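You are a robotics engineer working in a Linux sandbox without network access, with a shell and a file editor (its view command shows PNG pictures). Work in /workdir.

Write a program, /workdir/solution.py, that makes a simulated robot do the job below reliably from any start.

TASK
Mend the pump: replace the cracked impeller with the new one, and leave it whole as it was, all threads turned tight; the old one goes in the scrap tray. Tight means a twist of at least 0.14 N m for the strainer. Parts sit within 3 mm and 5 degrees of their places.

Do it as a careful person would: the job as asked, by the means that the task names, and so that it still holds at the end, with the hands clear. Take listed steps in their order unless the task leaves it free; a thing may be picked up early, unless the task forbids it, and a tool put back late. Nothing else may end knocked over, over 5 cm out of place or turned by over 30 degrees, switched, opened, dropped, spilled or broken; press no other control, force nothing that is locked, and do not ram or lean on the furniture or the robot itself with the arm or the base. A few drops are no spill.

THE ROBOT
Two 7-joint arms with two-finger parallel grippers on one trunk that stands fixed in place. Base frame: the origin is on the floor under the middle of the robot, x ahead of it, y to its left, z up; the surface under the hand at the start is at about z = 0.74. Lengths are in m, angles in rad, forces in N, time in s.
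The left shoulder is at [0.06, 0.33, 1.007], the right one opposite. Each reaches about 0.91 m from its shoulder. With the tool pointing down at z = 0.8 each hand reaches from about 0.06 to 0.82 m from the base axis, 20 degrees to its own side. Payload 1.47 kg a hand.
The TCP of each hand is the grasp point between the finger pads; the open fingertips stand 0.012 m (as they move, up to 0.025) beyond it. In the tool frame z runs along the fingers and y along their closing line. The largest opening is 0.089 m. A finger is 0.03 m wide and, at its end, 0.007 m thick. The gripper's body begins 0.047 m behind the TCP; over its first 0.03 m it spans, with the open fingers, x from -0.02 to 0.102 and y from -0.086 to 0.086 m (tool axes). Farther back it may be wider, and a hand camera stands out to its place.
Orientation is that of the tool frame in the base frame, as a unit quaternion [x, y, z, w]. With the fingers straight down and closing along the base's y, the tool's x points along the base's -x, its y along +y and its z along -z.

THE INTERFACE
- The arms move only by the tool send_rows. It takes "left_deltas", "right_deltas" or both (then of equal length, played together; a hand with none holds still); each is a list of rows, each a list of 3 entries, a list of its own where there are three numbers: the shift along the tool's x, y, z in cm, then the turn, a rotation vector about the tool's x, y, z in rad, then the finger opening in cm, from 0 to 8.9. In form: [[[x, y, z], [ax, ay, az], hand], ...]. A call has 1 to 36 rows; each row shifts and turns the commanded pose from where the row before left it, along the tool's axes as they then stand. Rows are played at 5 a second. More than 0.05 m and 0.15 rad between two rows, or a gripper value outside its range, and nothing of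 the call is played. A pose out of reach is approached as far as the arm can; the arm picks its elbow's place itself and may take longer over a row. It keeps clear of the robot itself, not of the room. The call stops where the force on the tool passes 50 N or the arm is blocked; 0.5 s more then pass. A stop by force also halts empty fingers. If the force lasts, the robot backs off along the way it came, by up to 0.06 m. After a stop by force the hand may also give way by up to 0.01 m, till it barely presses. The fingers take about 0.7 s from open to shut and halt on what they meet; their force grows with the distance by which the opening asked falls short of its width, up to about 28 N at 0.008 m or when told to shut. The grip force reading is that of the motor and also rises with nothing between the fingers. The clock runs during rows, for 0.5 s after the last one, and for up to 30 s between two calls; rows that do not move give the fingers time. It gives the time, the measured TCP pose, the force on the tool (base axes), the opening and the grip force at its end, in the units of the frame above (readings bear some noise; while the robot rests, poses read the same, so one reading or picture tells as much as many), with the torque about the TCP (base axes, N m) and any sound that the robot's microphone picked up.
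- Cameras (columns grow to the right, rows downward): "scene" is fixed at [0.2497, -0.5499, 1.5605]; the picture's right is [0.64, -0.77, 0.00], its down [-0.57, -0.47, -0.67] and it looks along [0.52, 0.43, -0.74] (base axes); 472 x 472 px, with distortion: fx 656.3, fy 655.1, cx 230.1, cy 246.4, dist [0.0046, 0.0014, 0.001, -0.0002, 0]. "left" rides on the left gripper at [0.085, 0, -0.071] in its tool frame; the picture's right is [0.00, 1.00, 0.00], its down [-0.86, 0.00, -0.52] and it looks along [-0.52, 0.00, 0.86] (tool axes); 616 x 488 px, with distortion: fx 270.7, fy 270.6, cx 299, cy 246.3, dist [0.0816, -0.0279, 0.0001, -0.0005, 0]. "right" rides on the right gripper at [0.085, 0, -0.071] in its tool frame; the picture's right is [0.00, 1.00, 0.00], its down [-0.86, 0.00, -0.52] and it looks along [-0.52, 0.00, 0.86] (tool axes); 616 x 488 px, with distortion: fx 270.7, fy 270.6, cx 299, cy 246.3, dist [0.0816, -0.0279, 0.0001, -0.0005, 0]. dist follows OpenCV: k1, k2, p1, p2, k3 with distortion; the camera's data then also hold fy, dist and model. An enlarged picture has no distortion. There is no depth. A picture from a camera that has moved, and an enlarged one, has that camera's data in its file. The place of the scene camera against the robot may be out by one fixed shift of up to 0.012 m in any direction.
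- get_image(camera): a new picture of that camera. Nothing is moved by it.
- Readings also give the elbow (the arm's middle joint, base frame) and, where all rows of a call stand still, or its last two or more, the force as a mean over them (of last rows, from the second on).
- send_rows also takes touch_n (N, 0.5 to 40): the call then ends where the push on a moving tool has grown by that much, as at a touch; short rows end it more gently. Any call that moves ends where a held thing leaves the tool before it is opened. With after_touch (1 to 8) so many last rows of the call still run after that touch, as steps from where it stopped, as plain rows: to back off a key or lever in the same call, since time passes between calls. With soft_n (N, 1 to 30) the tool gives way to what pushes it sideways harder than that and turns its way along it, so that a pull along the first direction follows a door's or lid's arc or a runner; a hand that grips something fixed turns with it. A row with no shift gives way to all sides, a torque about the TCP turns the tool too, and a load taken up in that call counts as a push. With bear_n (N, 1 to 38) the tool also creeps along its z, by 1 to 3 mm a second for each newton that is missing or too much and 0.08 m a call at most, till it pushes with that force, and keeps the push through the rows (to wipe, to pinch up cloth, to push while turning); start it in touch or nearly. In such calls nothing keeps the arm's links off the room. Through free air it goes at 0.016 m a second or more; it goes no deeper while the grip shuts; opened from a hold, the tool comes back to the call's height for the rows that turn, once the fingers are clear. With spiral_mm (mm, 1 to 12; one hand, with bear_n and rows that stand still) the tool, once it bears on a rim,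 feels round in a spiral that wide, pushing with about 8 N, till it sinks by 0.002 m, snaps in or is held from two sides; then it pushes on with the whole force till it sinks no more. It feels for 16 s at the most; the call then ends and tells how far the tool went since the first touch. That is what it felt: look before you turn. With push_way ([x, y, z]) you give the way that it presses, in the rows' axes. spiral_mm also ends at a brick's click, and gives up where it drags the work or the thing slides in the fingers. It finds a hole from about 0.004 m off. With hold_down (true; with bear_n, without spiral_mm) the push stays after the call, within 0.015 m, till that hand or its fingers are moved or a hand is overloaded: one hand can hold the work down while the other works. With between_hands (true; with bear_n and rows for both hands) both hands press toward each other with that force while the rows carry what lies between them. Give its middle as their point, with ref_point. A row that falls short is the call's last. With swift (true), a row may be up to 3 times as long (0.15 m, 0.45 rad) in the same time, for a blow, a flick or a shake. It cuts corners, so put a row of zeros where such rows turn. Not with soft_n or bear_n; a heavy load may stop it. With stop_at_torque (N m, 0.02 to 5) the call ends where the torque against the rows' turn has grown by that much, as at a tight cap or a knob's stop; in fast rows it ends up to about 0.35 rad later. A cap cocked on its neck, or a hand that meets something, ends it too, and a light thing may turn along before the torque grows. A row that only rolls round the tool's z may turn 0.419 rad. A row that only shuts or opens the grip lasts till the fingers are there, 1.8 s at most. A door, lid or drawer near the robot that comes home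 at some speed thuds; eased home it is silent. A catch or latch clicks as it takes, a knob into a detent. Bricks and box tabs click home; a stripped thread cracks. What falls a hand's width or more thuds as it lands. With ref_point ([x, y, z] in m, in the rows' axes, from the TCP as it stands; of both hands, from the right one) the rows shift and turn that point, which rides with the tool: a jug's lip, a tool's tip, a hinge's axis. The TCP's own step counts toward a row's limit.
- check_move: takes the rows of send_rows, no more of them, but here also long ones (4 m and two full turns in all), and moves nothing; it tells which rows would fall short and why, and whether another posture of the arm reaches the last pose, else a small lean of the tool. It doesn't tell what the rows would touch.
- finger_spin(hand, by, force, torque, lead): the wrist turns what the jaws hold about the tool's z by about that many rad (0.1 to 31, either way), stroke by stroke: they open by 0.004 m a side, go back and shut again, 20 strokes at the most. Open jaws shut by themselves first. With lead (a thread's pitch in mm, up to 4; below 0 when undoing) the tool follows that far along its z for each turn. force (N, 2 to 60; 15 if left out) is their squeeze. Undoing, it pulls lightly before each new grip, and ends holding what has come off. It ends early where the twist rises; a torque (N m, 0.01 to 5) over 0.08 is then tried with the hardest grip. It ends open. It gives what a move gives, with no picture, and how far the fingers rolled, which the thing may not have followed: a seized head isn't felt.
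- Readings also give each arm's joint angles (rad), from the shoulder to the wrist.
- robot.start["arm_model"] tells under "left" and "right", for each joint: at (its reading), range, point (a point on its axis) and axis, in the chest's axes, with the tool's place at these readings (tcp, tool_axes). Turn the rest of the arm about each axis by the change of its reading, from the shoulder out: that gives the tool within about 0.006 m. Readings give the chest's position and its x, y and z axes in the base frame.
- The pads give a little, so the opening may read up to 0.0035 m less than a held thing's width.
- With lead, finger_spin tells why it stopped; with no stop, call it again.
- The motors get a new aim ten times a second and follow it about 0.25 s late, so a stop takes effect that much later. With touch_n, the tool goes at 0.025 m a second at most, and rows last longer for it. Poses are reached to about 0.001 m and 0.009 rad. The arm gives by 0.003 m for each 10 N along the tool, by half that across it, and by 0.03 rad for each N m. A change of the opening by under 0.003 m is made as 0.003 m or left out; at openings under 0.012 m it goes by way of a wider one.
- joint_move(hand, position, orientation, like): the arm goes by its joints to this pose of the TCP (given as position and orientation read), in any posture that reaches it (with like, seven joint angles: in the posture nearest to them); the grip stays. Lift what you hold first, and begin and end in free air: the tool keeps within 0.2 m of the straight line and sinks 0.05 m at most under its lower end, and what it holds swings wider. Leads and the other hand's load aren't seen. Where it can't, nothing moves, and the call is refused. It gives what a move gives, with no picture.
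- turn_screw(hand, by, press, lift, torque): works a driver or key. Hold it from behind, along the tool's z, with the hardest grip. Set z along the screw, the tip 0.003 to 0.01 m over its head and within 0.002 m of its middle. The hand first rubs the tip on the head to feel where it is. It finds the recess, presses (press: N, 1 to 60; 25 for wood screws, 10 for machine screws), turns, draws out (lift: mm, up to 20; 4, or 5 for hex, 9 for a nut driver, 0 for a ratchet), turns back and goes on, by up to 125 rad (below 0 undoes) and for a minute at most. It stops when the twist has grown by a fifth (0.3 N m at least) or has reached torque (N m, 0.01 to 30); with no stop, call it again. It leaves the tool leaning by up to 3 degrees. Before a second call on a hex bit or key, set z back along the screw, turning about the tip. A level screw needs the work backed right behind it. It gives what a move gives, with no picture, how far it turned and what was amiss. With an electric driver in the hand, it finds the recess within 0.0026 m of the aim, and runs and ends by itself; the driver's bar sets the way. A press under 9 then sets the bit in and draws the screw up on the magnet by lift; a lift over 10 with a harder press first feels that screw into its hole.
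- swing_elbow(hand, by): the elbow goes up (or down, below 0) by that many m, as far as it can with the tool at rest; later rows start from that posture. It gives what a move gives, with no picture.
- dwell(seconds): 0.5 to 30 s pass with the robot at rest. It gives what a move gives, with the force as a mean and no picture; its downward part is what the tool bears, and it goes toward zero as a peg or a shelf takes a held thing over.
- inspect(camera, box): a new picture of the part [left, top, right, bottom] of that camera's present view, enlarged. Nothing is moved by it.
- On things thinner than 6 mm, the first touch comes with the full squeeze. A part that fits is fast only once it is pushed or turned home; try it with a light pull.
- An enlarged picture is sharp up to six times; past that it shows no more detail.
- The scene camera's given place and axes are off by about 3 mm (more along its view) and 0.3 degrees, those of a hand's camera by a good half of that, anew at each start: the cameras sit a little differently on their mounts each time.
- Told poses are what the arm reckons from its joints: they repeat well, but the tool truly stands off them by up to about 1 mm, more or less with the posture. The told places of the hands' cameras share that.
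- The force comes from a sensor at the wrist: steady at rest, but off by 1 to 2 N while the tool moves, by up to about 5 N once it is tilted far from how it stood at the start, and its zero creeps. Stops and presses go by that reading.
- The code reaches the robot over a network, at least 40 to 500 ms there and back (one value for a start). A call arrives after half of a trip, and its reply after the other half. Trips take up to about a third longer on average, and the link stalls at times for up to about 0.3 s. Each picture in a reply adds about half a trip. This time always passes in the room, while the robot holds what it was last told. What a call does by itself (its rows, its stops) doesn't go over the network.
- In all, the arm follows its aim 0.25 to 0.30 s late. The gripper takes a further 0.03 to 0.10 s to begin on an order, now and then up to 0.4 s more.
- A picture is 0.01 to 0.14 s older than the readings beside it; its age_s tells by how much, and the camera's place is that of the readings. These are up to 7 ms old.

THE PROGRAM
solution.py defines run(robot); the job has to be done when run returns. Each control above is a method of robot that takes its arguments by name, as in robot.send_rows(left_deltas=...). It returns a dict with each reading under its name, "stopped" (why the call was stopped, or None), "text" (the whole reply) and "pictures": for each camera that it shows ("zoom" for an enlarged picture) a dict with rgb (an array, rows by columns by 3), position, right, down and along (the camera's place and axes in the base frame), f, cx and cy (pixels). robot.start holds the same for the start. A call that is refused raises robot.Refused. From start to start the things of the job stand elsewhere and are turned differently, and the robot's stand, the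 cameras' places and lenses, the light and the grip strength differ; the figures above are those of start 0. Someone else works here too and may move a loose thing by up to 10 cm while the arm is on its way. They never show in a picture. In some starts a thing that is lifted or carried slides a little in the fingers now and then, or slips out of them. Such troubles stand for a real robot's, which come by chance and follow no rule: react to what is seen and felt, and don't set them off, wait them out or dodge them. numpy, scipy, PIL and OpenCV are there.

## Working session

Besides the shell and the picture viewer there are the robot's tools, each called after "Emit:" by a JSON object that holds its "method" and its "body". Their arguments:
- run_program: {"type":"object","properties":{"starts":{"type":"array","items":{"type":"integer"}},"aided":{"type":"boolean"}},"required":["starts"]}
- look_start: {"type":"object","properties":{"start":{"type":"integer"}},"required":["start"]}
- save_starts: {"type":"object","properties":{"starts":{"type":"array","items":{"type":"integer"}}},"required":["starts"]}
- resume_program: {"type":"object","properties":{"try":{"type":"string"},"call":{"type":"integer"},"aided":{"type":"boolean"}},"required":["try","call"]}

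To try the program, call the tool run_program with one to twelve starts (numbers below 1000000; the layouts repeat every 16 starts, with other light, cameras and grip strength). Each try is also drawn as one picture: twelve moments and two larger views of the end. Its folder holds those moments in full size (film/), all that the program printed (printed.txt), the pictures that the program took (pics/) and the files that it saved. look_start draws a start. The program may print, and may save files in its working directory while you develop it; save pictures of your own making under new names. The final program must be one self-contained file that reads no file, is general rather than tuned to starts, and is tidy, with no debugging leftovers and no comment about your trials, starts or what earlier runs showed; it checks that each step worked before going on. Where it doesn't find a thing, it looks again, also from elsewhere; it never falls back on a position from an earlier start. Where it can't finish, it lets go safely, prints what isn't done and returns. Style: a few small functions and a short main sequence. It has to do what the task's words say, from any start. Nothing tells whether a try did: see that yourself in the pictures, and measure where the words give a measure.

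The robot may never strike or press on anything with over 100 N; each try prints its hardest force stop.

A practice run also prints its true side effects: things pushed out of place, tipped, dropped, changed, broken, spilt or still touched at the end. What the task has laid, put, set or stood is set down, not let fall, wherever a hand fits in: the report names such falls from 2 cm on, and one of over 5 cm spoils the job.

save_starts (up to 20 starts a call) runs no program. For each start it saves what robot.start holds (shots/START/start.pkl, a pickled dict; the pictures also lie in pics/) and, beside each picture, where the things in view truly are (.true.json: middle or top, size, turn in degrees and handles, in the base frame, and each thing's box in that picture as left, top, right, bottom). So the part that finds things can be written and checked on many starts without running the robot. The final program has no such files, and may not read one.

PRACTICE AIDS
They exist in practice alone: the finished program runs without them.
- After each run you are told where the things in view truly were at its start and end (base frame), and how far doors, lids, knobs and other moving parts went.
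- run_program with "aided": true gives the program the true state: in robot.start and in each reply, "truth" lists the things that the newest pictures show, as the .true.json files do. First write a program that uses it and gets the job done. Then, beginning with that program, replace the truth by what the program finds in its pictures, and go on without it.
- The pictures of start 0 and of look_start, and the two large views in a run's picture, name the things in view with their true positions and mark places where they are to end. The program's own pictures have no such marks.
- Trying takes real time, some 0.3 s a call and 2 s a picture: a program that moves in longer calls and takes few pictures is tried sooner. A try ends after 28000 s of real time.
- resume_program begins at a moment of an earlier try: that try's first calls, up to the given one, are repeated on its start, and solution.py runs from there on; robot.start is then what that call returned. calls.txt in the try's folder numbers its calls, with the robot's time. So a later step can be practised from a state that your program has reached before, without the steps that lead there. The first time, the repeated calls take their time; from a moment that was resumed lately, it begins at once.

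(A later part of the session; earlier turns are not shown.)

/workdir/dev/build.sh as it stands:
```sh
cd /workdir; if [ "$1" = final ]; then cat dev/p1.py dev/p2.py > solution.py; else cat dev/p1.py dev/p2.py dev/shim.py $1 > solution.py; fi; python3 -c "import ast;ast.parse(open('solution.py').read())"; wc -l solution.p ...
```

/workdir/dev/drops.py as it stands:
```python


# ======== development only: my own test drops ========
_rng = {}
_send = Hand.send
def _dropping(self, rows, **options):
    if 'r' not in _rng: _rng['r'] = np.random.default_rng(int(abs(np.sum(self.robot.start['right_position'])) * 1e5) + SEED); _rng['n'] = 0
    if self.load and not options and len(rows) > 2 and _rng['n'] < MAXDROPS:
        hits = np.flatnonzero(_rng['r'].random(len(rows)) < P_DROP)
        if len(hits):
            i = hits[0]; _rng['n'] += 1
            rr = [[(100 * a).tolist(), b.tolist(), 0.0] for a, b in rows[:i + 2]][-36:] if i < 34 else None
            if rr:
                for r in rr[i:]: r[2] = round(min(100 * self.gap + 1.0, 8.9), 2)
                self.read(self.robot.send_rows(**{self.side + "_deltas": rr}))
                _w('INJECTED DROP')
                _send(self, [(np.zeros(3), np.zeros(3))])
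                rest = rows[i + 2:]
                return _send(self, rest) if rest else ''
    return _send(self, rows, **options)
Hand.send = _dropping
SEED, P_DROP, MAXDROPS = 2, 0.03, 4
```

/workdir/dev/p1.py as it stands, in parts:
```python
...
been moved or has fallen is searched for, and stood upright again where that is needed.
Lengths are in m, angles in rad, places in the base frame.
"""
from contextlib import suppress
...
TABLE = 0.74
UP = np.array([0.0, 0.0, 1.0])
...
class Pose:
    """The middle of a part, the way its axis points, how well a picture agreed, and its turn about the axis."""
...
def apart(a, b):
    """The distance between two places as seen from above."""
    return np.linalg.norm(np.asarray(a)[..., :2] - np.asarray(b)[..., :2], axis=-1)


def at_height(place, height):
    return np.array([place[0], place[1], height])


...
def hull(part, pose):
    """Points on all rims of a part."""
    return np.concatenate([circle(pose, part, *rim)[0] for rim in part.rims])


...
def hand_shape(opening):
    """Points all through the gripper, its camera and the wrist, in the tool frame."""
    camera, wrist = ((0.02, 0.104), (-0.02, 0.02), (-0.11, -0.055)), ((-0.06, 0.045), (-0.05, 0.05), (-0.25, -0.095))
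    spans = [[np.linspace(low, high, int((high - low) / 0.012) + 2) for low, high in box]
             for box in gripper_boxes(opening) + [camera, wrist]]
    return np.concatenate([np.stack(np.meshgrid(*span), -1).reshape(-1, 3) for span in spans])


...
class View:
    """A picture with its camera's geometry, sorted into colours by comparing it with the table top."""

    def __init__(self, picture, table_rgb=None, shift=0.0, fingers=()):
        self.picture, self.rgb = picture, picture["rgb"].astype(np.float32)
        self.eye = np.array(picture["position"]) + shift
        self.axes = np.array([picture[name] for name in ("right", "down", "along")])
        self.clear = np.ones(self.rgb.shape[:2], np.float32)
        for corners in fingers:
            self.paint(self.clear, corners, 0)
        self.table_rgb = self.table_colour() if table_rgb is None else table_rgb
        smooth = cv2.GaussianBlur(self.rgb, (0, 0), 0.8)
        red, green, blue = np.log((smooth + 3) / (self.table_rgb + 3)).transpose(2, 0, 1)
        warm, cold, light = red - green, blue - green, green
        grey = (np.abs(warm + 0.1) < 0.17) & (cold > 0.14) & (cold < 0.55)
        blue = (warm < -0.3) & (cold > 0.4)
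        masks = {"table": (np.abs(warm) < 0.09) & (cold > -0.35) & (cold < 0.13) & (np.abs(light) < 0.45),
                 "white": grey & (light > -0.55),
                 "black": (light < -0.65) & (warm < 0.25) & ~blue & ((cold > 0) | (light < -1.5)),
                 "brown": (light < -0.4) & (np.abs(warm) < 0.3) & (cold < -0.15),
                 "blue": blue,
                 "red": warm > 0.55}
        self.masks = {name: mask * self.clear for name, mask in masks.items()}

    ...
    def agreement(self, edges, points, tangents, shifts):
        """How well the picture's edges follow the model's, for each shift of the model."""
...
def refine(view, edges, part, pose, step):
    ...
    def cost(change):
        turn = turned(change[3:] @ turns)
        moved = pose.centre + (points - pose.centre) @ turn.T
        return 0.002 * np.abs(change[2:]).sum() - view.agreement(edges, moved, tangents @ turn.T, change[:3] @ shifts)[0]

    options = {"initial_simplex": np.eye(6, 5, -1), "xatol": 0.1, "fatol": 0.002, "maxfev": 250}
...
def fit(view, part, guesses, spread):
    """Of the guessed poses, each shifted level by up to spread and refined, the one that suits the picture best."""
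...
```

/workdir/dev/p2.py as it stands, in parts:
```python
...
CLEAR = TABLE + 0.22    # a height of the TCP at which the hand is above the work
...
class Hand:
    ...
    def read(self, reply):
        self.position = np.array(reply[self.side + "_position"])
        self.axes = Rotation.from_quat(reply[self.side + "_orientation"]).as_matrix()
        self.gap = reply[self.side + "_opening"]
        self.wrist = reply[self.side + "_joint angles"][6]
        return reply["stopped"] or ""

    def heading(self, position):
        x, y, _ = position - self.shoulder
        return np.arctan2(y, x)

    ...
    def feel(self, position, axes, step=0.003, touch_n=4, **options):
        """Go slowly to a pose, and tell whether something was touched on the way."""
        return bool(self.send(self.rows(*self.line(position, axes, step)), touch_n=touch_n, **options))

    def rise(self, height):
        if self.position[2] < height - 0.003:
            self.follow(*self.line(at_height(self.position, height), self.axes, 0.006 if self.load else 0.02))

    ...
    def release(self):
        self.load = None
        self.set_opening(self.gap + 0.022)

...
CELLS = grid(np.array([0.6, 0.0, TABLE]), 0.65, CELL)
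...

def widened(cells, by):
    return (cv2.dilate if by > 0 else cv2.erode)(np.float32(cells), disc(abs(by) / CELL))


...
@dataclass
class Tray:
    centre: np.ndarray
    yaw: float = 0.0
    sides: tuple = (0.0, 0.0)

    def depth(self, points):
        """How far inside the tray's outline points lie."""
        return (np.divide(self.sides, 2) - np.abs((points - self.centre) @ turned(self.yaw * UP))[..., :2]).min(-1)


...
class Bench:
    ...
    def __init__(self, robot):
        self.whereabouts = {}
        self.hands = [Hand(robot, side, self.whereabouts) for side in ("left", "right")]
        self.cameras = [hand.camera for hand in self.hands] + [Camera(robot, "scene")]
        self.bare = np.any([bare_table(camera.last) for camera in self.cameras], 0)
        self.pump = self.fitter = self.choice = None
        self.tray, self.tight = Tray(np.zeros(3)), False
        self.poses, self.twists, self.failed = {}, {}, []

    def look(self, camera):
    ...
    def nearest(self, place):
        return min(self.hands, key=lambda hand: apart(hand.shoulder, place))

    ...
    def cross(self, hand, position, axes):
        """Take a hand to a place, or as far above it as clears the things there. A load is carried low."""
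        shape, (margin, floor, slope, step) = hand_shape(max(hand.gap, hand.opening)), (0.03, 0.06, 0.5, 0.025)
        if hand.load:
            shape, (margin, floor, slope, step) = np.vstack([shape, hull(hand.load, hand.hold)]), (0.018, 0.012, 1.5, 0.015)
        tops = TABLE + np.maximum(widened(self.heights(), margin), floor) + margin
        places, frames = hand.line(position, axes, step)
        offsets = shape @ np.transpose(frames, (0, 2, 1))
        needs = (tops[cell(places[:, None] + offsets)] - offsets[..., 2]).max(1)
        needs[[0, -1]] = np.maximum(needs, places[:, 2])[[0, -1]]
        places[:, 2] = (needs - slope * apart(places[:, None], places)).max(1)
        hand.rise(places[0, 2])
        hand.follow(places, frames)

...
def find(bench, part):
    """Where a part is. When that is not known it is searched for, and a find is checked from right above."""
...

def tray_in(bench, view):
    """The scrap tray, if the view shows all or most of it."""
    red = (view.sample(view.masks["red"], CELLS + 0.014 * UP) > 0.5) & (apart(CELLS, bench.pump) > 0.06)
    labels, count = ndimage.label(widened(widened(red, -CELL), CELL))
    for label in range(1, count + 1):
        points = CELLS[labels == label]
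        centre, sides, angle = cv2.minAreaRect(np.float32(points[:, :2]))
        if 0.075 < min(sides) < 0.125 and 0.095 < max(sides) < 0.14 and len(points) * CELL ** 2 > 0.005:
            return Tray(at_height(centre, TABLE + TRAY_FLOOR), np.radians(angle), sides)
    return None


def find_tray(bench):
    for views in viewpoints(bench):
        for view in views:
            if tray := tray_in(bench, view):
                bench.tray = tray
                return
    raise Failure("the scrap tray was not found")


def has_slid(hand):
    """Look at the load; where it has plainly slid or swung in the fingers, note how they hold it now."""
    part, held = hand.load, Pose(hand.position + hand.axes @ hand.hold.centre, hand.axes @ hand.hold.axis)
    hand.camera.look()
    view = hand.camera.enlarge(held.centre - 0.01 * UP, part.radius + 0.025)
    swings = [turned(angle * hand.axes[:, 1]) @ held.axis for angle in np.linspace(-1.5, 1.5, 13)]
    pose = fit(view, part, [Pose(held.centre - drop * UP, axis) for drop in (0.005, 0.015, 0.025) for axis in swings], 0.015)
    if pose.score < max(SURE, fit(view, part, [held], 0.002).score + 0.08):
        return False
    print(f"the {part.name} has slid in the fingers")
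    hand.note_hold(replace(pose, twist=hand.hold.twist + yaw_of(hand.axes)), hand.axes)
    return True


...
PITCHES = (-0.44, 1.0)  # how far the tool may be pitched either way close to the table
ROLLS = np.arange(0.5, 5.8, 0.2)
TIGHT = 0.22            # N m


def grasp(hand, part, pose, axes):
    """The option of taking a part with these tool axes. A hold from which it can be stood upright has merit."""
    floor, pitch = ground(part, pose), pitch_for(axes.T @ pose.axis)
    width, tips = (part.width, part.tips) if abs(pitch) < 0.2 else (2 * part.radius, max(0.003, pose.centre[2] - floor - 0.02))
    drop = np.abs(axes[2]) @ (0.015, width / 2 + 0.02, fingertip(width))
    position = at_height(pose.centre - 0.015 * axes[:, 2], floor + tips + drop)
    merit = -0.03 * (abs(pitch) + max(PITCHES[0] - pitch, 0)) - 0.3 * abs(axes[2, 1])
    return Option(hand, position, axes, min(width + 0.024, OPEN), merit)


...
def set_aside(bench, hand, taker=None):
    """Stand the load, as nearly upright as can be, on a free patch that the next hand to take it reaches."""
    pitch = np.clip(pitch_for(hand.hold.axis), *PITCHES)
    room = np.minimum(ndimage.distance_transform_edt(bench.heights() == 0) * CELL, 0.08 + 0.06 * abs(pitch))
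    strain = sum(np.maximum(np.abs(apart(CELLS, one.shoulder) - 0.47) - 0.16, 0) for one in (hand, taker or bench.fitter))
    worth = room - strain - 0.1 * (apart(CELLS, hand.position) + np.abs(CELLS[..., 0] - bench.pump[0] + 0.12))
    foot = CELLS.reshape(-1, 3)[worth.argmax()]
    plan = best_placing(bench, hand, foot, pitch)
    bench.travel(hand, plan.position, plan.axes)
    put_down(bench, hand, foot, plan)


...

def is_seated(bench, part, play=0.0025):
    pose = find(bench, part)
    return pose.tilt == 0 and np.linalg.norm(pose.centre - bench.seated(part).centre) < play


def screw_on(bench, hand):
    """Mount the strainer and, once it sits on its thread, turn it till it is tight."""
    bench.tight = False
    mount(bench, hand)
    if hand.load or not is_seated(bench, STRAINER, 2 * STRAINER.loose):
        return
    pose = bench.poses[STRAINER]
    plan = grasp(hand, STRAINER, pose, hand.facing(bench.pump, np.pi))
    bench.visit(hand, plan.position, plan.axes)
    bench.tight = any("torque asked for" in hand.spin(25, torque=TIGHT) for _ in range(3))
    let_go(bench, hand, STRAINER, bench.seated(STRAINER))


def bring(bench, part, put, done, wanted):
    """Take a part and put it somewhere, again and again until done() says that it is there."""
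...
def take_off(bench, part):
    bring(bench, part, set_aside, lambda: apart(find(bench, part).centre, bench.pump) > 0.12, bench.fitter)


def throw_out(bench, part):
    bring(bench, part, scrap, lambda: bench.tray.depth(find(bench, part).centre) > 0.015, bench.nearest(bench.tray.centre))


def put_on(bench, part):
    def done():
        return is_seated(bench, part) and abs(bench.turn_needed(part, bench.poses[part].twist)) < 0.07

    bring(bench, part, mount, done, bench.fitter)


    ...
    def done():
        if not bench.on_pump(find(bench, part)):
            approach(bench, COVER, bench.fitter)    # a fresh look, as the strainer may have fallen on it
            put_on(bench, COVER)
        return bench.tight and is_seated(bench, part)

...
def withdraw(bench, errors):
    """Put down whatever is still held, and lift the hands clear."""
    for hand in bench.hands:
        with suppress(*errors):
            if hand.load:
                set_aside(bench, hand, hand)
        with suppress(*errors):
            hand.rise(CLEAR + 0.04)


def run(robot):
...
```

```bash
cd /workdir && python3 - <<'E'
def sub(f, a, b):
    s = open(f).read(); assert s.count(a) == 1, (a, s.count(a)); open(f, 'w').write(s.replace(a, b))
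p1, p2 = 'dev/p1.py', 'dev/p2.py'
sub(p1, """        return 0.002 * np.abs(change[2:]).sum() - view.agreement(edges, moved, tangents @ turn.T, change[:3] @ shifts)[0]
""", """        score = view.agreement(edges, moved, tangents @ turn.T, change[:3] @ shifts)[0]
        return 0.002 * np.abs(change[2:]).sum() - score
""")
sub(p1, """        blue = (warm < -0.3) & (cold > 0.4)
""", """        bluish = (warm < -0.3) & (cold > 0.4)
""")
sub(p1, "(warm < 0.25) & ~blue &", "(warm < 0.25) & ~bluish &")
sub(p1, '"blue": blue,', '"blue": bluish,')
sub(p1, """    \"\"\"A picture with its camera's geometry, sorted into colours by comparing it with the table top.\"\"\"
""", """    \"\"\"A picture with its camera's geometry, sorted into colours by comparing it with the table top.

    clear is 0 where the hand's own fingers hide the scene, and 1 elsewhere.
    \"\"\"
""")
sub(p1, """Lengths are in m, angles in rad, places in the base frame.
""", """Lengths are in m, angles in rad, places in the base frame. The main sequence is run(), at the end.
""")
sub(p2, """        shape, (margin, floor, slope, step) = hand_shape(max(hand.gap, hand.opening)), (0.03, 0.06, 0.5, 0.025)
        if hand.load:
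            shape, (margin, floor, slope, step) = np.vstack([shape, hull(hand.load, hand.hold)]), (0.018, 0.012, 1.5, 0.015)
""", """        margin, floor, slope, step = (0.018, 0.012, 1.5, 0.015) if hand.load else (0.03, 0.06, 0.5, 0.025)
        shape = hand_shape(max(hand.gap, hand.opening))
        if hand.load:
            shape = np.vstack([shape, hull(hand.load, hand.hold)])
""")
sub(p2, """    pose = fit(view, part, [Pose(held.centre - drop * UP, axis) for drop in (0.005, 0.015, 0.025) for axis in swings], 0.015)
""", """    slid = [Pose(held.centre - drop * UP, axis) for drop in (0.005, 0.015, 0.025) for axis in swings]
    pose = fit(view, part, slid, 0.015)
""")
sub(p2, """    width, tips = (part.width, part.tips) if abs(pitch) < 0.2 else (2 * part.radius, max(0.003, pose.centre[2] - floor - 0.02))
""", """    width, tips = part.width, part.tips
    if abs(pitch) >= 0.2:
        width, tips = 2 * part.radius, max(0.003, pose.centre[2] - floor - 0.02)
""")
sub(p2, """    strain = sum(np.maximum(np.abs(apart(CELLS, one.shoulder) - 0.47) - 0.16, 0) for one in (hand, taker or bench.fitter))
""", """    distances = [apart(CELLS, one.shoulder) for one in (hand, taker or bench.fitter)]
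    strain = sum(np.abs(distance - np.clip(distance, *EASY_REACH)) for distance in distances)
""")
sub(p2, """ROLLS = np.arange(0.5, 5.8, 0.2)
TIGHT = 0.22            # N m
""", """ROLLS = np.arange(0.5, 5.8, 0.2)
EASY_REACH = (0.31, 0.63)
TIGHT = 0.22            # N m, with a margin over the 0.14 that is asked for
""")
sub(p2, """    bring(bench, part, scrap, lambda: bench.tray.depth(find(bench, part).centre) > 0.015, bench.nearest(bench.tray.centre))
""", """    def done():
        return bench.tray.depth(find(bench, part).centre) > 0.015

    bring(bench, part, scrap, done, bench.nearest(bench.tray.centre))
""")
sub(p2, """    bring(bench, part, set_aside, lambda: apart(find(bench, part).centre, bench.pump) > 0.12, bench.fitter)
""", """    def done():
        return apart(find(bench, part).centre, bench.pump) > 0.12

    bring(bench, part, set_aside, done, bench.fitter)
""")
sub(p2, """        self.whereabouts = {}
        self.hands""", """        self.poses = {}         # part: its pose, while that is known
        self.whereabouts = {}   # part: where it was last seen or lost
        self.twists = {}        # seat: how the part on it was turned at first
        self.failed = []        # options that have ended in a mishap
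        self.hands""")
sub(p2, """        self.pump = self.fitter = self.choice = None
        self.tray, self.tight = Tray(np.zeros(3)), False
        self.poses, self.twists, self.failed = {}, {}, []
""", """        self.pump = None        # where the pump's axis meets the table
        self.fitter = None      # the hand that works on the pump
        self.choice = None      # the option last chosen
        self.tray, self.tight = Tray(np.zeros(3)), False
""")
sub(p2, """        with suppress(*errors):
            hand.rise(CLEAR + 0.04)
""", """        with suppress(*errors):
            if hand.load:
                hand.feel(at_height(hand.position, TABLE), hand.axes)
                hand.release()
        with suppress(*errors):
            hand.rise(CLEAR + 0.04)
""")
# is_seated belongs with the finding functions
s = open(p2).read()
blk = s[s.index("def is_seated("):s.index("def screw_on(")]
s = s.replace(blk, "").replace("def tray_in(", blk + "def tray_in(")
open(p2, 'w').write(s)
sub(p2, """def is_seated(bench, part, play=0.0025):
""", """def is_seated(bench, part, play=0.0025):
    \"\"\"Whether a part has been seen upright and within play of its place on the pump.\"\"\"
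""")
sub(p2, """    \"\"\"Take a part and put it somewhere, again and again until done() says that it is there.\"\"\"""",
        """    \"\"\"Take a part, if possible with the wanted hand, and put it somewhere until done() says that it is there.\"\"\"""")
sub(p2, """        if 0.075 < min(sides)""", """        if 0.075 < min(sides)""")
sub(p2, """    \"\"\"One of the robot's cameras; hand is the hand that it rides on.\"\"\"""",
        """    \"\"\"One of the robot's cameras; hand is the hand that it rides on, offset the error of its told place.\"\"\"""")
sub(p2, """    def heading(self, position):
""", """    def heading(self, position):
        \"\"\"The direction from the shoulder to a place.\"\"\"
""")
sub(p2, """def find_tray(bench):
""", """def find_tray(bench):
    \"\"\"Look, from one place after another, till the tray is seen.\"\"\"
""")
sub(p2, """def widened(cells, by):
""", """def widened(cells, by):
    \"\"\"A map of cells with its high parts grown by a distance, or shrunk by a negative one.\"\"\"
""")
sub(p2, """class Tray:
""", """class Tray:
    \"\"\"The middle of the scrap tray's floor, its turn and the lengths of its sides.\"\"\"
""")
E
awk 'length > 120 {print FILENAME": "FNR": "length}' dev/p1.py dev/p2.py; sh dev/build.sh dev/drops.py; sed -i 's/SEED, P_DROP, MAXDROPS = .*/SEED, P_DROP, MAXDROPS = 3, 0.015, 2/' dev/drops.py; sh dev/build.sh dev/drops.py
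```

```text
1145 solution.py
1145 solution.py
```

Emit:
{"method": "run_program", "body": {"starts": [140,141,142,143,144,145,146,147,148,149], "aided": true}}

```text
start 140: the program ran to its end; ended at 584 s after 180 calls; force stops 0; side effects: none; picture: runs/023_start140/film.png
truly, at the start (base frame, m): new impeller middle [0.676, -0.199, 0.751], turned -12.0 degrees; pump cover middle [0.67, 0.01, 0.878], turned -90.0 degrees; strainer middle [0.67, 0.01, 0.883], turned -90.0 degrees; scrap tray top [0.625, 0.195, 0.744], turned -72.0 degrees; call insert middle [0.365, 0.17, 0.771], turned -86.0 degrees; scrap tray middle [0.625, 0.195, 0.751], turned -72.0 degrees
truly, at the end (base frame, m): pump cover middle [0.669, 0.01, 0.878], turned -44.0 degrees; strainer middle [0.67, 0.01, 0.883], turned -38.0 degrees; cracked impeller middle [0.623, 0.197, 0.755], turned -86.0 degrees; scrap tray top [0.625, 0.195, 0.744], turned -72.0 degrees; leaflet middle [0.899, 0.133, 0.873], turned -88.0 degrees; scrap tray middle [0.625, 0.195, 0.751], turned -72.0 degrees; call insert middle [0.365, 0.17, 0.771], turned -86.0 degrees
the new impeller slipped out of the fingers; trying again
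The pump is mended.

start 141: the program ran to its end; ended at 637 s after 202 calls; force stops 0; side effects: none; picture: runs/023_start141/film.png
truly, at the start (base frame, m): new impeller middle [0.528, 0.005, 0.751], turned 106.0 degrees; pump cover middle [0.67, 0.01, 0.878], turned -90.0 degrees; strainer middle [0.67, 0.01, 0.883], turned -90.0 degrees; scrap tray top [0.692, 0.235, 0.744], turned -115.0 degrees; call insert middle [0.365, 0.17, 0.771], turned -86.0 degrees
truly, at the end (base frame, m): pump cover middle [0.671, 0.009, 0.878], turned -44.0 degrees; strainer middle [0.67, 0.01, 0.883], turned 18.0 degrees; cracked impeller middle [0.686, 0.23, 0.755], turned -71.0 degrees; scrap tray top [0.692, 0.235, 0.744], turned -115.0 degrees; leaflet middle [0.933, 0.121, 0.873], turned -81.0 degrees; scrap tray middle [0.692, 0.235, 0.751], turned -115.0 degrees; call insert middle [0.365, 0.17, 0.771], turned -86.0 degrees
the pump cover slipped out of the fingers; trying again
the cracked impeller slipped out of the fingers; trying again
the new impeller slipped out of the fingers; trying again
The pump is mended.

start 142: the program ran to its end; ended at 687 s after 227 calls; force stops 0; side effects: none; picture: runs/023_start142/film.png
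truly, at the start (base frame, m): new impeller middle [0.708, -0.219, 0.751], turned 90.0 degrees; pump cover middle [0.62, -0.09, 0.878], turned -90.0 degrees; strainer middle [0.62, -0.09, 0.883], turned -90.0 degrees; scrap tray top [0.627, 0.149, 0.744], turned -90.0 degrees; call insert middle [0.315, 0.07, 0.771], turned -86.0 degrees; scrap tray middle [0.627, 0.149, 0.751], turned -90.0 degrees
truly, at the end (base frame, m): pump cover middle [0.621, -0.091, 0.878], turned 135.0 degrees; strainer middle [0.62, -0.09, 0.883], turned 91.0 degrees; cracked impeller middle [0.625, 0.15, 0.755], turned -72.0 degrees; scrap tray top [0.627, 0.149, 0.744], turned -90.0 degrees; leaflet middle [0.903, -0.147, 0.873], turned -86.0 degrees; scrap tray middle [0.627, 0.149, 0.751], turned -90.0 degrees; call insert middle [0.315, 0.07, 0.771], turned -86.0 degrees
the new impeller slipped out of the fingers; trying again
the pump cover slipped out of the fingers; trying again
The pump is mended.

start 143: the program ran to its end; ended at 290 s after 92 calls; force stops 0; side effects: pump cover on the floor; picture: runs/023_start143/film.png
truly, at the start (base frame, m): new impeller middle [0.634, -0.062, 0.751], turned -49.0 degrees; pump cover middle [0.67, 0.06, 0.878], turned -90.0 degrees; strainer middle [0.67, 0.06, 0.883], turned -90.0 degrees; scrap tray top [0.606, 0.289, 0.744], turned -66.0 degrees; scrap tray middle [0.606, 0.289, 0.751], turned -66.0 degrees; call insert middle [0.365, 0.22, 0.771], turned -86.0 degrees
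truly, at the end (base frame, m): new impeller middle [0.634, -0.062, 0.751], turned -49.0 degrees; pump cover middle [-0.414, 0.961, 0.016], turned -134.0 degrees; strainer middle [0.55, -0.056, 0.772], turned -124.0 degrees; cracked impeller middle [0.67, 0.06, 0.879], turned -90.0 degrees; scrap tray top [0.606, 0.289, 0.744], turned -66.0 degrees; call insert middle [0.365, 0.22, 0.771], turned -86.0 degrees
the pump cover slipped out of the fingers; trying again
Stopped, as the pump cover was not found. Not done: take off the cover, scrap the cracked impeller, fit the new impeller, put the cover back, screw the strainer on.

start 144: the program ran to its end; ended at 1407 s after 506 calls; force stops 0; side effects: none; picture: runs/023_start144/film.png
truly, at the start (base frame, m): new impeller middle [0.631, -0.296, 0.751], turned -70.0 degrees; pump cover middle [0.67, -0.14, 0.878], turned -90.0 degrees; strainer middle [0.67, -0.14, 0.883], turned -90.0 degrees; scrap tray top [0.608, 0.044, 0.744], turned -125.0 degrees; call insert middle [0.365, 0.02, 0.771], turned -86.0 degrees
truly, at the end (base frame, m): pump cover middle [0.67, -0.14, 0.878], turned -45.0 degrees; strainer middle [0.67, -0.14, 0.883], turned 58.0 degrees; cracked impeller middle [0.605, 0.041, 0.755], turned -81.0 degrees; scrap tray top [0.608, 0.044, 0.744], turned -125.0 degrees; leaflet middle [0.847, -0.238, 0.873], turned -92.0 degrees; scrap tray middle [0.608, 0.044, 0.751], turned -125.0 degrees; call insert middle [0.365, 0.02, 0.771], turned -86.0 degrees
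the strainer slipped out of the fingers; trying again
the new impeller slipped out of the fingers; trying again
the fingers met something on their way down to the new impeller; trying again
the right hand met something on its way down; trying again
the fingers met something on their way down to the new impeller; trying again
the fingers met something on their way down to the new impeller; trying again
the new impeller is not where it was thought to be; trying again
the fingers met something on their way down to the new impeller; trying again
the fingers met something on their way down to the new impeller; trying again
the new impeller slipped out of the fingers; trying again
the strainer slipped out of the fingers; trying again
The pump is mended.

start 145: the program ran to its end; ended at 726 s after 215 calls; force stops 0; side effects: none; picture: runs/023_start145/film.png
truly, at the start (base frame, m): new impeller middle [0.43, -0.098, 0.751], turned -15.0 degrees; pump cover middle [0.62, -0.04, 0.878], turned -90.0 degrees; strainer middle [0.62, -0.04, 0.883], turned -90.0 degrees; scrap tray top [0.642, 0.169, 0.744], turned -109.0 degrees; call insert middle [0.315, 0.12, 0.771], turned -86.0 degrees; scrap tray middle [0.642, 0.169, 0.751], turned -109.0 degrees
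truly, at the end (base frame, m): pump cover middle [0.621, -0.04, 0.878], turned -91.0 degrees; strainer middle [0.62, -0.04, 0.883], turned 154.0 degrees; cracked impeller middle [0.639, 0.165, 0.755], turned -148.0 degrees; scrap tray top [0.642, 0.169, 0.744], turned -109.0 degrees; scrap tray middle [0.642, 0.169, 0.751], turned -109.0 degrees; leaflet middle [0.929, -0.112, 0.873], turned -80.0 degrees; call insert middle [0.315, 0.12, 0.771], turned -86.0 degrees
the cracked impeller slipped out of the fingers; trying again
the new impeller slipped out of the fingers; trying again
The pump is mended.

start 146: the program ran to its end; ended at 670 s after 212 calls; force stops 0; side effects: none; picture: runs/023_start146/film.png
truly, at the start (base frame, m): new impeller middle [0.546, -0.161, 0.751], turned -167.0 degrees; pump cover middle [0.67, -0.04, 0.878], turned -90.0 degrees; strainer middle [0.67, -0.04, 0.883], turned -90.0 degrees; scrap tray top [0.601, 0.125, 0.744], turned -101.0 degrees; call insert middle [0.365, 0.12, 0.771], turned -86.0 degrees; scrap tray middle [0.601, 0.125, 0.751], turned -101.0 degrees
truly, at the end (base frame, m): pump cover middle [0.67, -0.04, 0.878], turned -90.0 degrees; strainer middle [0.67, -0.04, 0.883], turned -76.0 degrees; cracked impeller middle [0.597, 0.125, 0.755], turned -81.0 degrees; scrap tray top [0.601, 0.125, 0.744], turned -101.0 degrees; leaflet middle [0.875, -0.136, 0.873], turned -79.0 degrees; scrap tray middle [0.601, 0.125, 0.751], turned -101.0 degrees; call insert middle [0.365, 0.12, 0.771], turned -86.0 degrees
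the cracked impeller slipped out of the fingers; trying again
the new impeller is not where it was thought to be; trying again
the new impeller slipped out of the fingers; trying again
The pump is mended.

start 147: the program ran to its end; ended at 703 s after 207 calls; force stops 0; side effects: none; picture: runs/023_start147/film.png
truly, at the start (base frame, m): new impeller middle [0.624, -0.273, 0.751], turned 6.0 degrees; pump cover middle [0.62, -0.04, 0.878], turned -90.0 degrees; strainer middle [0.62, -0.04, 0.883], turned -90.0 degrees; scrap tray top [0.695, 0.165, 0.744], turned -76.0 degrees; call insert middle [0.315, 0.12, 0.771], turned -86.0 degrees
truly, at the end (base frame, m): pump cover middle [0.62, -0.039, 0.878], turned -179.0 degrees; strainer middle [0.62, -0.04, 0.883], turned 173.0 degrees; cracked impeller middle [0.693, 0.162, 0.755], turned -76.0 degrees; scrap tray top [0.695, 0.165, 0.744], turned -76.0 degrees; scrap tray middle [0.695, 0.165, 0.751], turned -76.0 degrees; leaflet middle [0.905, 0.065, 0.873], turned -81.0 degrees; call insert middle [0.315, 0.12, 0.771], turned -86.0 degrees
the pump cover slipped out of the fingers; trying again
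The pump is mended.

start 148: the program ran to its end; ended at 816 s after 264 calls; force stops 0; side effects: none; picture: runs/023_start148/film.png
truly, at the start (base frame, m): new impeller middle [0.473, -0.183, 0.751], turned -25.0 degrees; pump cover middle [0.67, -0.14, 0.878], turned -90.0 degrees; strainer middle [0.67, -0.14, 0.883], turned -90.0 degrees; scrap tray top [0.693, 0.07, 0.744], turned -51.0 degrees; call insert middle [0.365, 0.02, 0.771], turned -86.0 degrees
truly, at the end (base frame, m): pump cover middle [0.67, -0.14, 0.878], turned -136.0 degrees; strainer middle [0.67, -0.14, 0.883], turned -90.0 degrees; cracked impeller middle [0.685, 0.074, 0.757], turned -44.0 degrees; scrap tray top [0.693, 0.07, 0.744], turned -51.0 degrees; leaflet middle [0.924, -0.145, 0.873], turned -94.0 degrees; scrap tray middle [0.693, 0.07, 0.751], turned -51.0 degrees; call insert middle [0.365, 0.02, 0.771], turned -86.0 degrees
the cracked impeller slipped out of the fingers; trying again
the cracked impeller slipped out of the fingers; trying again
The pump is mended.

start 149: the program ran to its end; ended at 779 s after 231 calls; force stops 0; side effects: none; picture: runs/023_start149/film.png
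truly, at the start (base frame, m): new impeller middle [0.741, -0.034, 0.751], turned -9.0 degrees; pump cover middle [0.62, -0.04, 0.878], turned -90.0 degrees; strainer middle [0.62, -0.04, 0.883], turned -90.0 degrees; scrap tray top [0.74, 0.15, 0.744], turned -80.0 degrees; call insert middle [0.315, 0.12, 0.771], turned -86.0 degrees
truly, at the end (base frame, m): pump cover middle [0.62, -0.04, 0.878], turned -133.0 degrees; strainer middle [0.62, -0.04, 0.883], turned 14.0 degrees; cracked impeller middle [0.738, 0.146, 0.755], turned -52.0 degrees; scrap tray top [0.74, 0.15, 0.744], turned -80.0 degrees; scrap tray middle [0.74, 0.15, 0.751], turned -80.0 degrees; leaflet middle [0.927, 0.019, 0.873], turned -88.0 degrees; call insert middle [0.315, 0.12, 0.771], turned -86.0 degrees
the new impeller slipped out of the fingers; trying again
the new impeller slipped out of the fingers; trying again
the new impeller slipped out of the fingers; trying again
The pump is mended.
```

```bash
cd /workdir && cat dev/build.sh && wc -l dev/p1.py dev/p2.py && ls runs | tail -20
```

```text
cd /workdir; if [ "$1" = final ]; then cat dev/p1.py dev/p2.py > solution.py; else cat dev/p1.py dev/p2.py dev/shim.py $1 > solution.py; fi; python3 -c "import ast;ast.parse(open('solution.py').read())"; wc -l solution.py
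  330 dev/p1.py
  746 dev/p2.py
 1076 total
021_start124
021_start125
021_start126
021_start127
021_start128
021_start129
021_start130
021_start131
021_start132
022_start128
023_start140
023_start141
023_start142
023_start143
023_start144
023_start145
023_start146
023_start147
023_start148
023_start149
```

```bash
cd /workdir && cat dev/p1.py
```

```text
"""Mend the pump: take off strainer and cover, scrap the cracked impeller, fit the new one, close up.

Parts are found by colour and measured by fitting their known outlines to enlarged pictures.
Each move of a part is repeated until a picture shows the part where it belongs. A part that has
been moved or has fallen is searched for, and stood upright again where that is needed.
Lengths are in m, angles in rad, places in the base frame. The main sequence is run(), at the end.
"""
from contextlib import suppress
from dataclasses import dataclass, replace
from itertools import product

import cv2
import numpy as np
from scipy import ndimage, optimize
from scipy.spatial.transform import Rotation

TABLE = 0.74
UP = np.array([0.0, 0.0, 1.0])


@dataclass(frozen=True)
class Part:
    """A round part. Heights count along its axis from its foot."""
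    name: str
    colour: str
    solids: tuple       # (radius, from, to) of the cylinders that it is made of
    rims: tuple         # (radius, height) of its circular edges
    seat: float         # height of its foot when it is fitted on the pump
    width: float        # where the fingers hold it upright
    tips: float         # height of the fingertips when they do
    lying: tuple        # the tilts that its axis may have when it has fallen
    strays: float       # farther than this from its last place, it can only lie where the table was bare
    marks: tuple = ()   # straight edges that repeat round it: (outward, sideways, up) of both ends
    repeats: int = 1
    loose: float = 0.0  # how far above its seat it rests before it is screwed down

    @property
    def height(self):
        return max(height for _, height in self.rims)

    @property
    def radius(self):
        return self.solids[0][0]


IMPELLER = dict(solids=((0.0181, 0, 0.003), (0.0075, 0.003, 0.023)),
                rims=((0.0181, 0), (0.0033, 0), (0.0181, 0.003), (0.0075, 0.023), (0.0033, 0.023)),
                seat=TABLE + 0.128, width=0.015, tips=0.015, lying=(1.73, 2.22),
                marks=tuple(((0.009, s, 0.012), (0.017, s, 0.012)) for s in (-0.001, 0.001)), repeats=6)
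NEW = Part("new impeller", "white", strays=0.5, **IMPELLER)
OLD = Part("cracked impeller", "brown", strays=0.3, **IMPELLER)
COVER = Part("pump cover", "blue", solids=((0.0243, 0, 0.033),),
             rims=((0.0243, 0), (0.0205, 0), (0.0243, 0.033), (0.01, 0.033)),
             seat=TABLE + 0.122, width=0.048, tips=0.011, lying=(0.3, 0.6, 1.57), strays=0.8,
             marks=tuple(((0.024, s, 0.008), (0.024, s, 0.015)) for s in (-0.0045, 0.0045)), repeats=8)
STRAINER = Part("strainer", "black", solids=((0.0293, 0, 0.0503), (0.0154, 0.0503, 0.0635)),
                rims=((0.0293, 0), (0.0263, 0), (0.0293, 0.013), (0.0293, 0.0503), (0.0154, 0.0635), (0.0137, 0.065)),
                seat=TABLE + 0.110, width=0.058, tips=0.0145, lying=(0.3, 1.57, 2.33), strays=0.8, loose=0.0065)


@dataclass
class Pose:
    """The middle of a part, the way its axis points, how well a picture agreed, and its turn about the axis."""
    centre: np.ndarray
    axis: np.ndarray
    score: float = 0.0
    twist: float = 0.0

    @property
    def tilt(self):
        return np.arccos(np.clip(self.axis[2], -1, 1))


class Failure(Exception):
    """The job cannot go on."""


class Mishap(Exception):
    """A step went wrong, and is to be tried again after a fresh look."""


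# ---------------------------------------------------------------- geometry

def unit(vector):
    return vector / np.linalg.norm(vector, axis=-1, keepdims=True)


def apart(a, b):
    """The distance between two places as seen from above."""
    return np.linalg.norm(np.asarray(a)[..., :2] - np.asarray(b)[..., :2], axis=-1)


def at_height(place, height):
    return np.array([place[0], place[1], height])


def turned(rotation_vector):
    return Rotation.from_rotvec(rotation_vector).as_matrix()


def turn_between(first, second):
    """The rotation vector from one set of axes to another, in the first."""
    return Rotation.from_matrix(first.T @ second).as_rotvec()


def wrapped(angle, period=2 * np.pi):
    return (angle + period / 2) % period - period / 2


def grid(centre, half, step):
    """Points in a level square round a centre, rows along x and columns along y."""
    ticks = np.arange(-round(half / step), round(half / step) + 1) * step
    return centre + np.stack([*np.meshgrid(ticks, ticks, indexing="ij"), np.zeros((len(ticks),) * 2)], -1)


def disc(radius):
    return cv2.getStructuringElement(cv2.MORPH_ELLIPSE, (2 * round(radius) + 1,) * 2)


def circle(pose, part, radius, height):
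    """Points and tangents of a circle round a part's axis."""
    first = unit(np.cross(pose.axis, [0.3, 0.5, 0.01]))
    angles = np.linspace(0, 2 * np.pi, 16 + round(1000 * radius), endpoint=False)[:, None]
    spokes = np.cos(angles) * first + np.sin(angles) * np.cross(pose.axis, first)
    return pose.centre + (height - part.height / 2) * pose.axis + radius * spokes, np.cross(pose.axis, spokes)


def segment(start, end):
    return np.linspace(start, end, 10), np.tile(unit(end - start), (10, 1))


def hull(part, pose):
    """Points on all rims of a part."""
    return np.concatenate([circle(pose, part, *rim)[0] for rim in part.rims])


def ground(part, pose):
    """The height of a part's lowest point."""
    return hull(part, pose)[:, 2].min()


def resting(part, place, level):
    """The poses in which a part can rest at a place on a surface: upright, upside down or tilted."""
    angles = np.linspace(0, 2 * np.pi, 36, endpoint=False)
    axes = [UP, -UP] + [turned(angle * UP) @ turned([0, tilt, 0]) @ UP for tilt in part.lying for angle in angles]
    return [Pose(at_height(place, level - ground(part, Pose(0 * UP, axis))), axis) for axis in axes]


def fingertip(opening):
    """How far the fingertips stand beyond the TCP."""
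    return np.interp(opening, (0.02, 0.048, 0.07, 0.089), (0.025, 0.023, 0.019, 0.0125))


def gripper_boxes(opening):
    """Pads, fingers, knuckles and palm in the tool frame, each as its spans along x, y and z."""
    gap, tip = opening / 2 - 0.002, fingertip(opening) + 0.002
    links = ((0.0165, 0.012, 0.0, 0.016), (0.0165, 0.019, 0.014, 0.045), (0.018, 0.04, 0.045, 0.08))
    return [((-x, x), sorted((side * gap, side * (gap + y))), (tip - top, tip - low))
            for x, y, low, top in links for side in (-1, 1)] + [((-0.02, 0.024), (-0.06, 0.06), (-0.09, -0.047))]


def hand_shape(opening):
    """Points all through the gripper, its camera and the wrist, in the tool frame."""
    camera, wrist = ((0.02, 0.104), (-0.02, 0.02), (-0.11, -0.055)), ((-0.06, 0.045), (-0.05, 0.05), (-0.25, -0.095))
    spans = [[np.linspace(low, high, int((high - low) / 0.012) + 2) for low, high in box]
             for box in gripper_boxes(opening) + [camera, wrist]]
    return np.concatenate([np.stack(np.meshgrid(*span), -1).reshape(-1, 3) for span in spans])


# ---------------------------------------------------------------- seeing

class View:
    """A picture with its camera's geometry, sorted into colours by comparing it with the table top.

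    clear is 0 where the hand's own fingers hide the scene, and 1 elsewhere.
    """

    def __init__(self, picture, table_rgb=None, shift=0.0, fingers=()):
        self.picture, self.rgb = picture, picture["rgb"].astype(np.float32)
        self.eye = np.array(picture["position"]) + shift
        self.axes = np.array([picture[name] for name in ("right", "down", "along")])
        self.clear = np.ones(self.rgb.shape[:2], np.float32)
        for corners in fingers:
            self.paint(self.clear, corners, 0)
        self.table_rgb = self.table_colour() if table_rgb is None else table_rgb
        smooth = cv2.GaussianBlur(self.rgb, (0, 0), 0.8)
        red, green, blue = np.log((smooth + 3) / (self.table_rgb + 3)).transpose(2, 0, 1)
        warm, cold, light = red - green, blue - green, green
        grey = (np.abs(warm + 0.1) < 0.17) & (cold > 0.14) & (cold < 0.55)
        bluish = (warm < -0.3) & (cold > 0.4)
        masks = {"table": (np.abs(warm) < 0.09) & (cold > -0.35) & (cold < 0.13) & (np.abs(light) < 0.45),
                 "white": grey & (light > -0.55),
                 "black": (light < -0.65) & (warm < 0.25) & ~bluish & ((cold > 0) | (light < -1.5)),
                 "brown": (light < -0.4) & (np.abs(warm) < 0.3) & (cold < -0.15),
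                 "blue": bluish,
                 "red": warm > 0.55}
        self.masks = {name: mask * self.clear for name, mask in masks.items()}

    def table_colour(self):
        """The commonest warm colour on the table ahead of the robot."""
        rgb = self.sample(self.rgb, grid(np.array([0.5, 0, TABLE]), 0.25, 0.01)).reshape(-1, 3)
        return np.median(rgb[(rgb[:, 0] > 1.35 * rgb[:, 2]) & (rgb[:, 0] < 1.5 * rgb[:, 1]) & (rgb[:, 1] > 60)], 0)

    def project(self, points):
        p = self.picture
        x, y, z = np.moveaxis((points - self.eye) @ self.axes.T, -1, 0)
        x, y = x / np.maximum(z, 1e-3), y / np.maximum(z, 1e-3)
        k1, k2 = p.get("dist", (0, 0))[:2]
        r2 = np.minimum(x * x + y * y, 2.5)
        scale = 1 + k1 * r2 + k2 * r2 * r2
        return np.stack([p["cx"] + p["f"] * x * scale, p["cy"] + p.get("fy", p["f"]) * y * scale], -1)

    def sample(self, image, points):
        """What an image of this view shows at a 2D array of points; 0 outside it."""
        return cv2.remap(image, self.project(points).astype(np.float32), None, cv2.INTER_LINEAR)

    def paint(self, image, corners, value):
        pixels = np.clip(self.project(corners), -5000, 5000).round().astype(np.int32)
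        cv2.fillConvexPoly(image, cv2.convexHull(pixels), value)

    def edges(self, blur):
        """Edge strength, 0 to 1, times cosine and sine of twice the edge's direction."""
        smooth = cv2.GaussianBlur(np.sqrt(self.rgb + 8), (0, 0), blur)
        gx, gy = cv2.Sobel(smooth, -1, 1, 0), cv2.Sobel(smooth, -1, 0, 1)
        xx, yy, xy = (gx * gx).sum(2), (gy * gy).sum(2), (gx * gy).sum(2)
        scale = np.sqrt(xx + yy + 1e-9) * (np.sqrt(xx + yy) + 2.0 / np.hypot(blur, 1.5))
        return np.dstack([xx - yy, 2 * xy]) * (self.clear / scale)[..., None]

    def agreement(self, edges, points, tangents, shifts):
        """How well the picture's edges follow the model's, for each shift of the model."""
        dx, dy = (self.project(points + 1e-4 * tangents) - self.project(points)).T
        twice = 2 * np.arctan2(dx, -dy)
        moved = points + shifts.reshape(-1, 1, 3)
        found = self.sample(edges, moved)
        seen = np.maximum(self.sample(self.clear, moved).sum(1), 0.6 * len(points))
        return (found[..., 0] @ np.cos(twice) + found[..., 1] @ np.sin(twice)) / seen


def unhidden(curves, pose, part, eye):
    """The points and tangents of those curves that the part itself leaves in sight."""
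    points, tangents = (np.concatenate(column) for column in zip(*curves))
    path = points[:, None] + np.arange(0.001, 0.07, 0.001)[:, None] * unit(eye - points)[:, None] - pose.centre
    along = path @ pose.axis
    across, height = np.sqrt(np.abs((path ** 2).sum(-1) - along ** 2)), along + part.height / 2
    hidden = sum((across < r - 3e-4) & (height > low) & (height < high - 1e-4) for r, low, high in part.solids).any(1)
    return points[~hidden], tangents[~hidden]


def outline(pose, part, eye):
    """The edges that a part shows to an eye: its rims and the flanks of its cylinders."""
    curves = [circle(pose, part, *rim) for rim in part.rims]
    sight = eye - pose.centre
    toward = sight - (sight @ pose.axis) * pose.axis
    for radius, low, high in part.solids:
        if high - low > 0.005 and np.linalg.norm(toward) > radius:
            angle = np.arccos(radius / np.linalg.norm(toward))
            for side in (turned(sign * angle * pose.axis) @ unit(toward) for sign in (-1, 1)):
                ends = [pose.centre + radius * side + (h - part.height / 2) * pose.axis for h in (low, high)]
                curves.append(segment(*ends))
    return unhidden(curves, pose, part, eye)


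def coloured(view, pose, part):
    """The share of a part's silhouette that has its colour."""
    inside = np.zeros_like(view.clear)
    for radius, *heights in part.solids:
        view.paint(inside, np.concatenate([circle(pose, part, radius, h)[0] for h in heights]), 1)
    return (view.masks[part.colour] * inside).sum() / max((view.clear * inside).sum(), 1)


def refine(view, edges, part, pose, step):
    """The pose nearby, in all five of its freedoms, that agrees best with the edges."""
    points, tangents = outline(pose, part, view.eye)
    first = unit(np.cross(pose.axis, [0.3, 0.5, 0.01]))
    shifts = step * np.array([view.axes[0], view.axes[1], 3 * unit(pose.centre - view.eye)])
    turns = step / 0.015 * np.array([first, np.cross(pose.axis, first)])

    def cost(change):
        turn = turned(change[3:] @ turns)
        moved = pose.centre + (points - pose.centre) @ turn.T
        score = view.agreement(edges, moved, tangents @ turn.T, change[:3] @ shifts)[0]
        return 0.002 * np.abs(change[2:]).sum() - score

    options = {"initial_simplex": np.eye(6, 5, -1), "xatol": 0.1, "fatol": 0.002, "maxfev": 250}
    best = optimize.minimize(cost, np.zeros(5), method="Nelder-Mead", options=options)
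    return Pose(pose.centre + best.x[:3] @ shifts, turned(best.x[3:] @ turns) @ pose.axis, -best.fun)


def fit(view, part, guesses, spread):
    """Of the guessed poses, each shifted level by up to spread and refined, the one that suits the picture best."""
    pixel, coarse = (guesses[0].centre - view.eye) @ view.axes[2] / view.picture["f"], part.radius / 32
    edges, shifts = view.edges(max(1.0, coarse / pixel)), grid(np.zeros(3), spread, 2 * coarse).reshape(-1, 3)
    found = []
    for guess in guesses:
        scores = view.agreement(edges, *outline(guess, part, view.eye), shifts)
        found.append(Pose(guess.centre + shifts[scores.argmax()], guess.axis, scores.max()))
    for step, count in ((coarse, 12), (0.0005, 5), (0.00025, 3)):
        edges = view.edges(max(1.0, step / pixel))
        found = [refine(view, edges, part, pose, step) for pose in sorted(found, key=lambda pose: -pose.score)[:count]]
    for pose in found:
        facing = abs(pose.axis @ unit(pose.centre - view.eye))     # seen edge-on, any straight lines would fit
        pose.score *= min(1.0, 2 * coloured(view, pose, part)) * min(1.0, 0.6 + 2 * facing)
    return max(found, key=lambda pose: pose.score)


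def twist(view, pose, part):
    """How an upright part is turned about its axis, as told by its vanes or windows."""
    edges, foot = view.edges(1.5), pose.centre - part.height / 2 * pose.axis
    angles = np.linspace(0, 2 * np.pi / part.repeats, 60, endpoint=False)
    scores = []
    for angle in angles:
        turns = [turned((angle + 2 * np.pi * k / part.repeats) * UP) for k in range(part.repeats)]
        curves = [segment(foot + turn @ a, foot + turn @ b) for turn in turns for a, b in part.marks]
        points, tangents = unhidden(curves, pose, part, view.eye)
        scores.append(view.agreement(edges, points, tangents, np.zeros(3))[0] if len(points) else 0)
    return angles[np.argmax(scores)]


def patches(view, part, level):
    """Where the view shows a patch like a part on that level, with a rank: higher with bare table round it."""
    size = part.radius / 0.003
    points = grid(np.array([0.6, 0, level + part.height / 2]), 0.6, 0.003)

    def share(colour, radius):
        return cv2.filter2D(view.sample(view.masks[colour], points), -1, disc(radius) / disc(radius).sum())

    tie_break = 1e-6 * points @ (1, np.pi, 0)
    rank = share(part.colour, size) - 1.3 * share(part.colour, 2.2 * size) + tie_break
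    peaks = (rank == ndimage.maximum_filter(rank, round(2 * size))) & (rank > 0.15)
    return zip((rank + 0.5 * share("table", 3 * size))[peaks], points[peaks])
```

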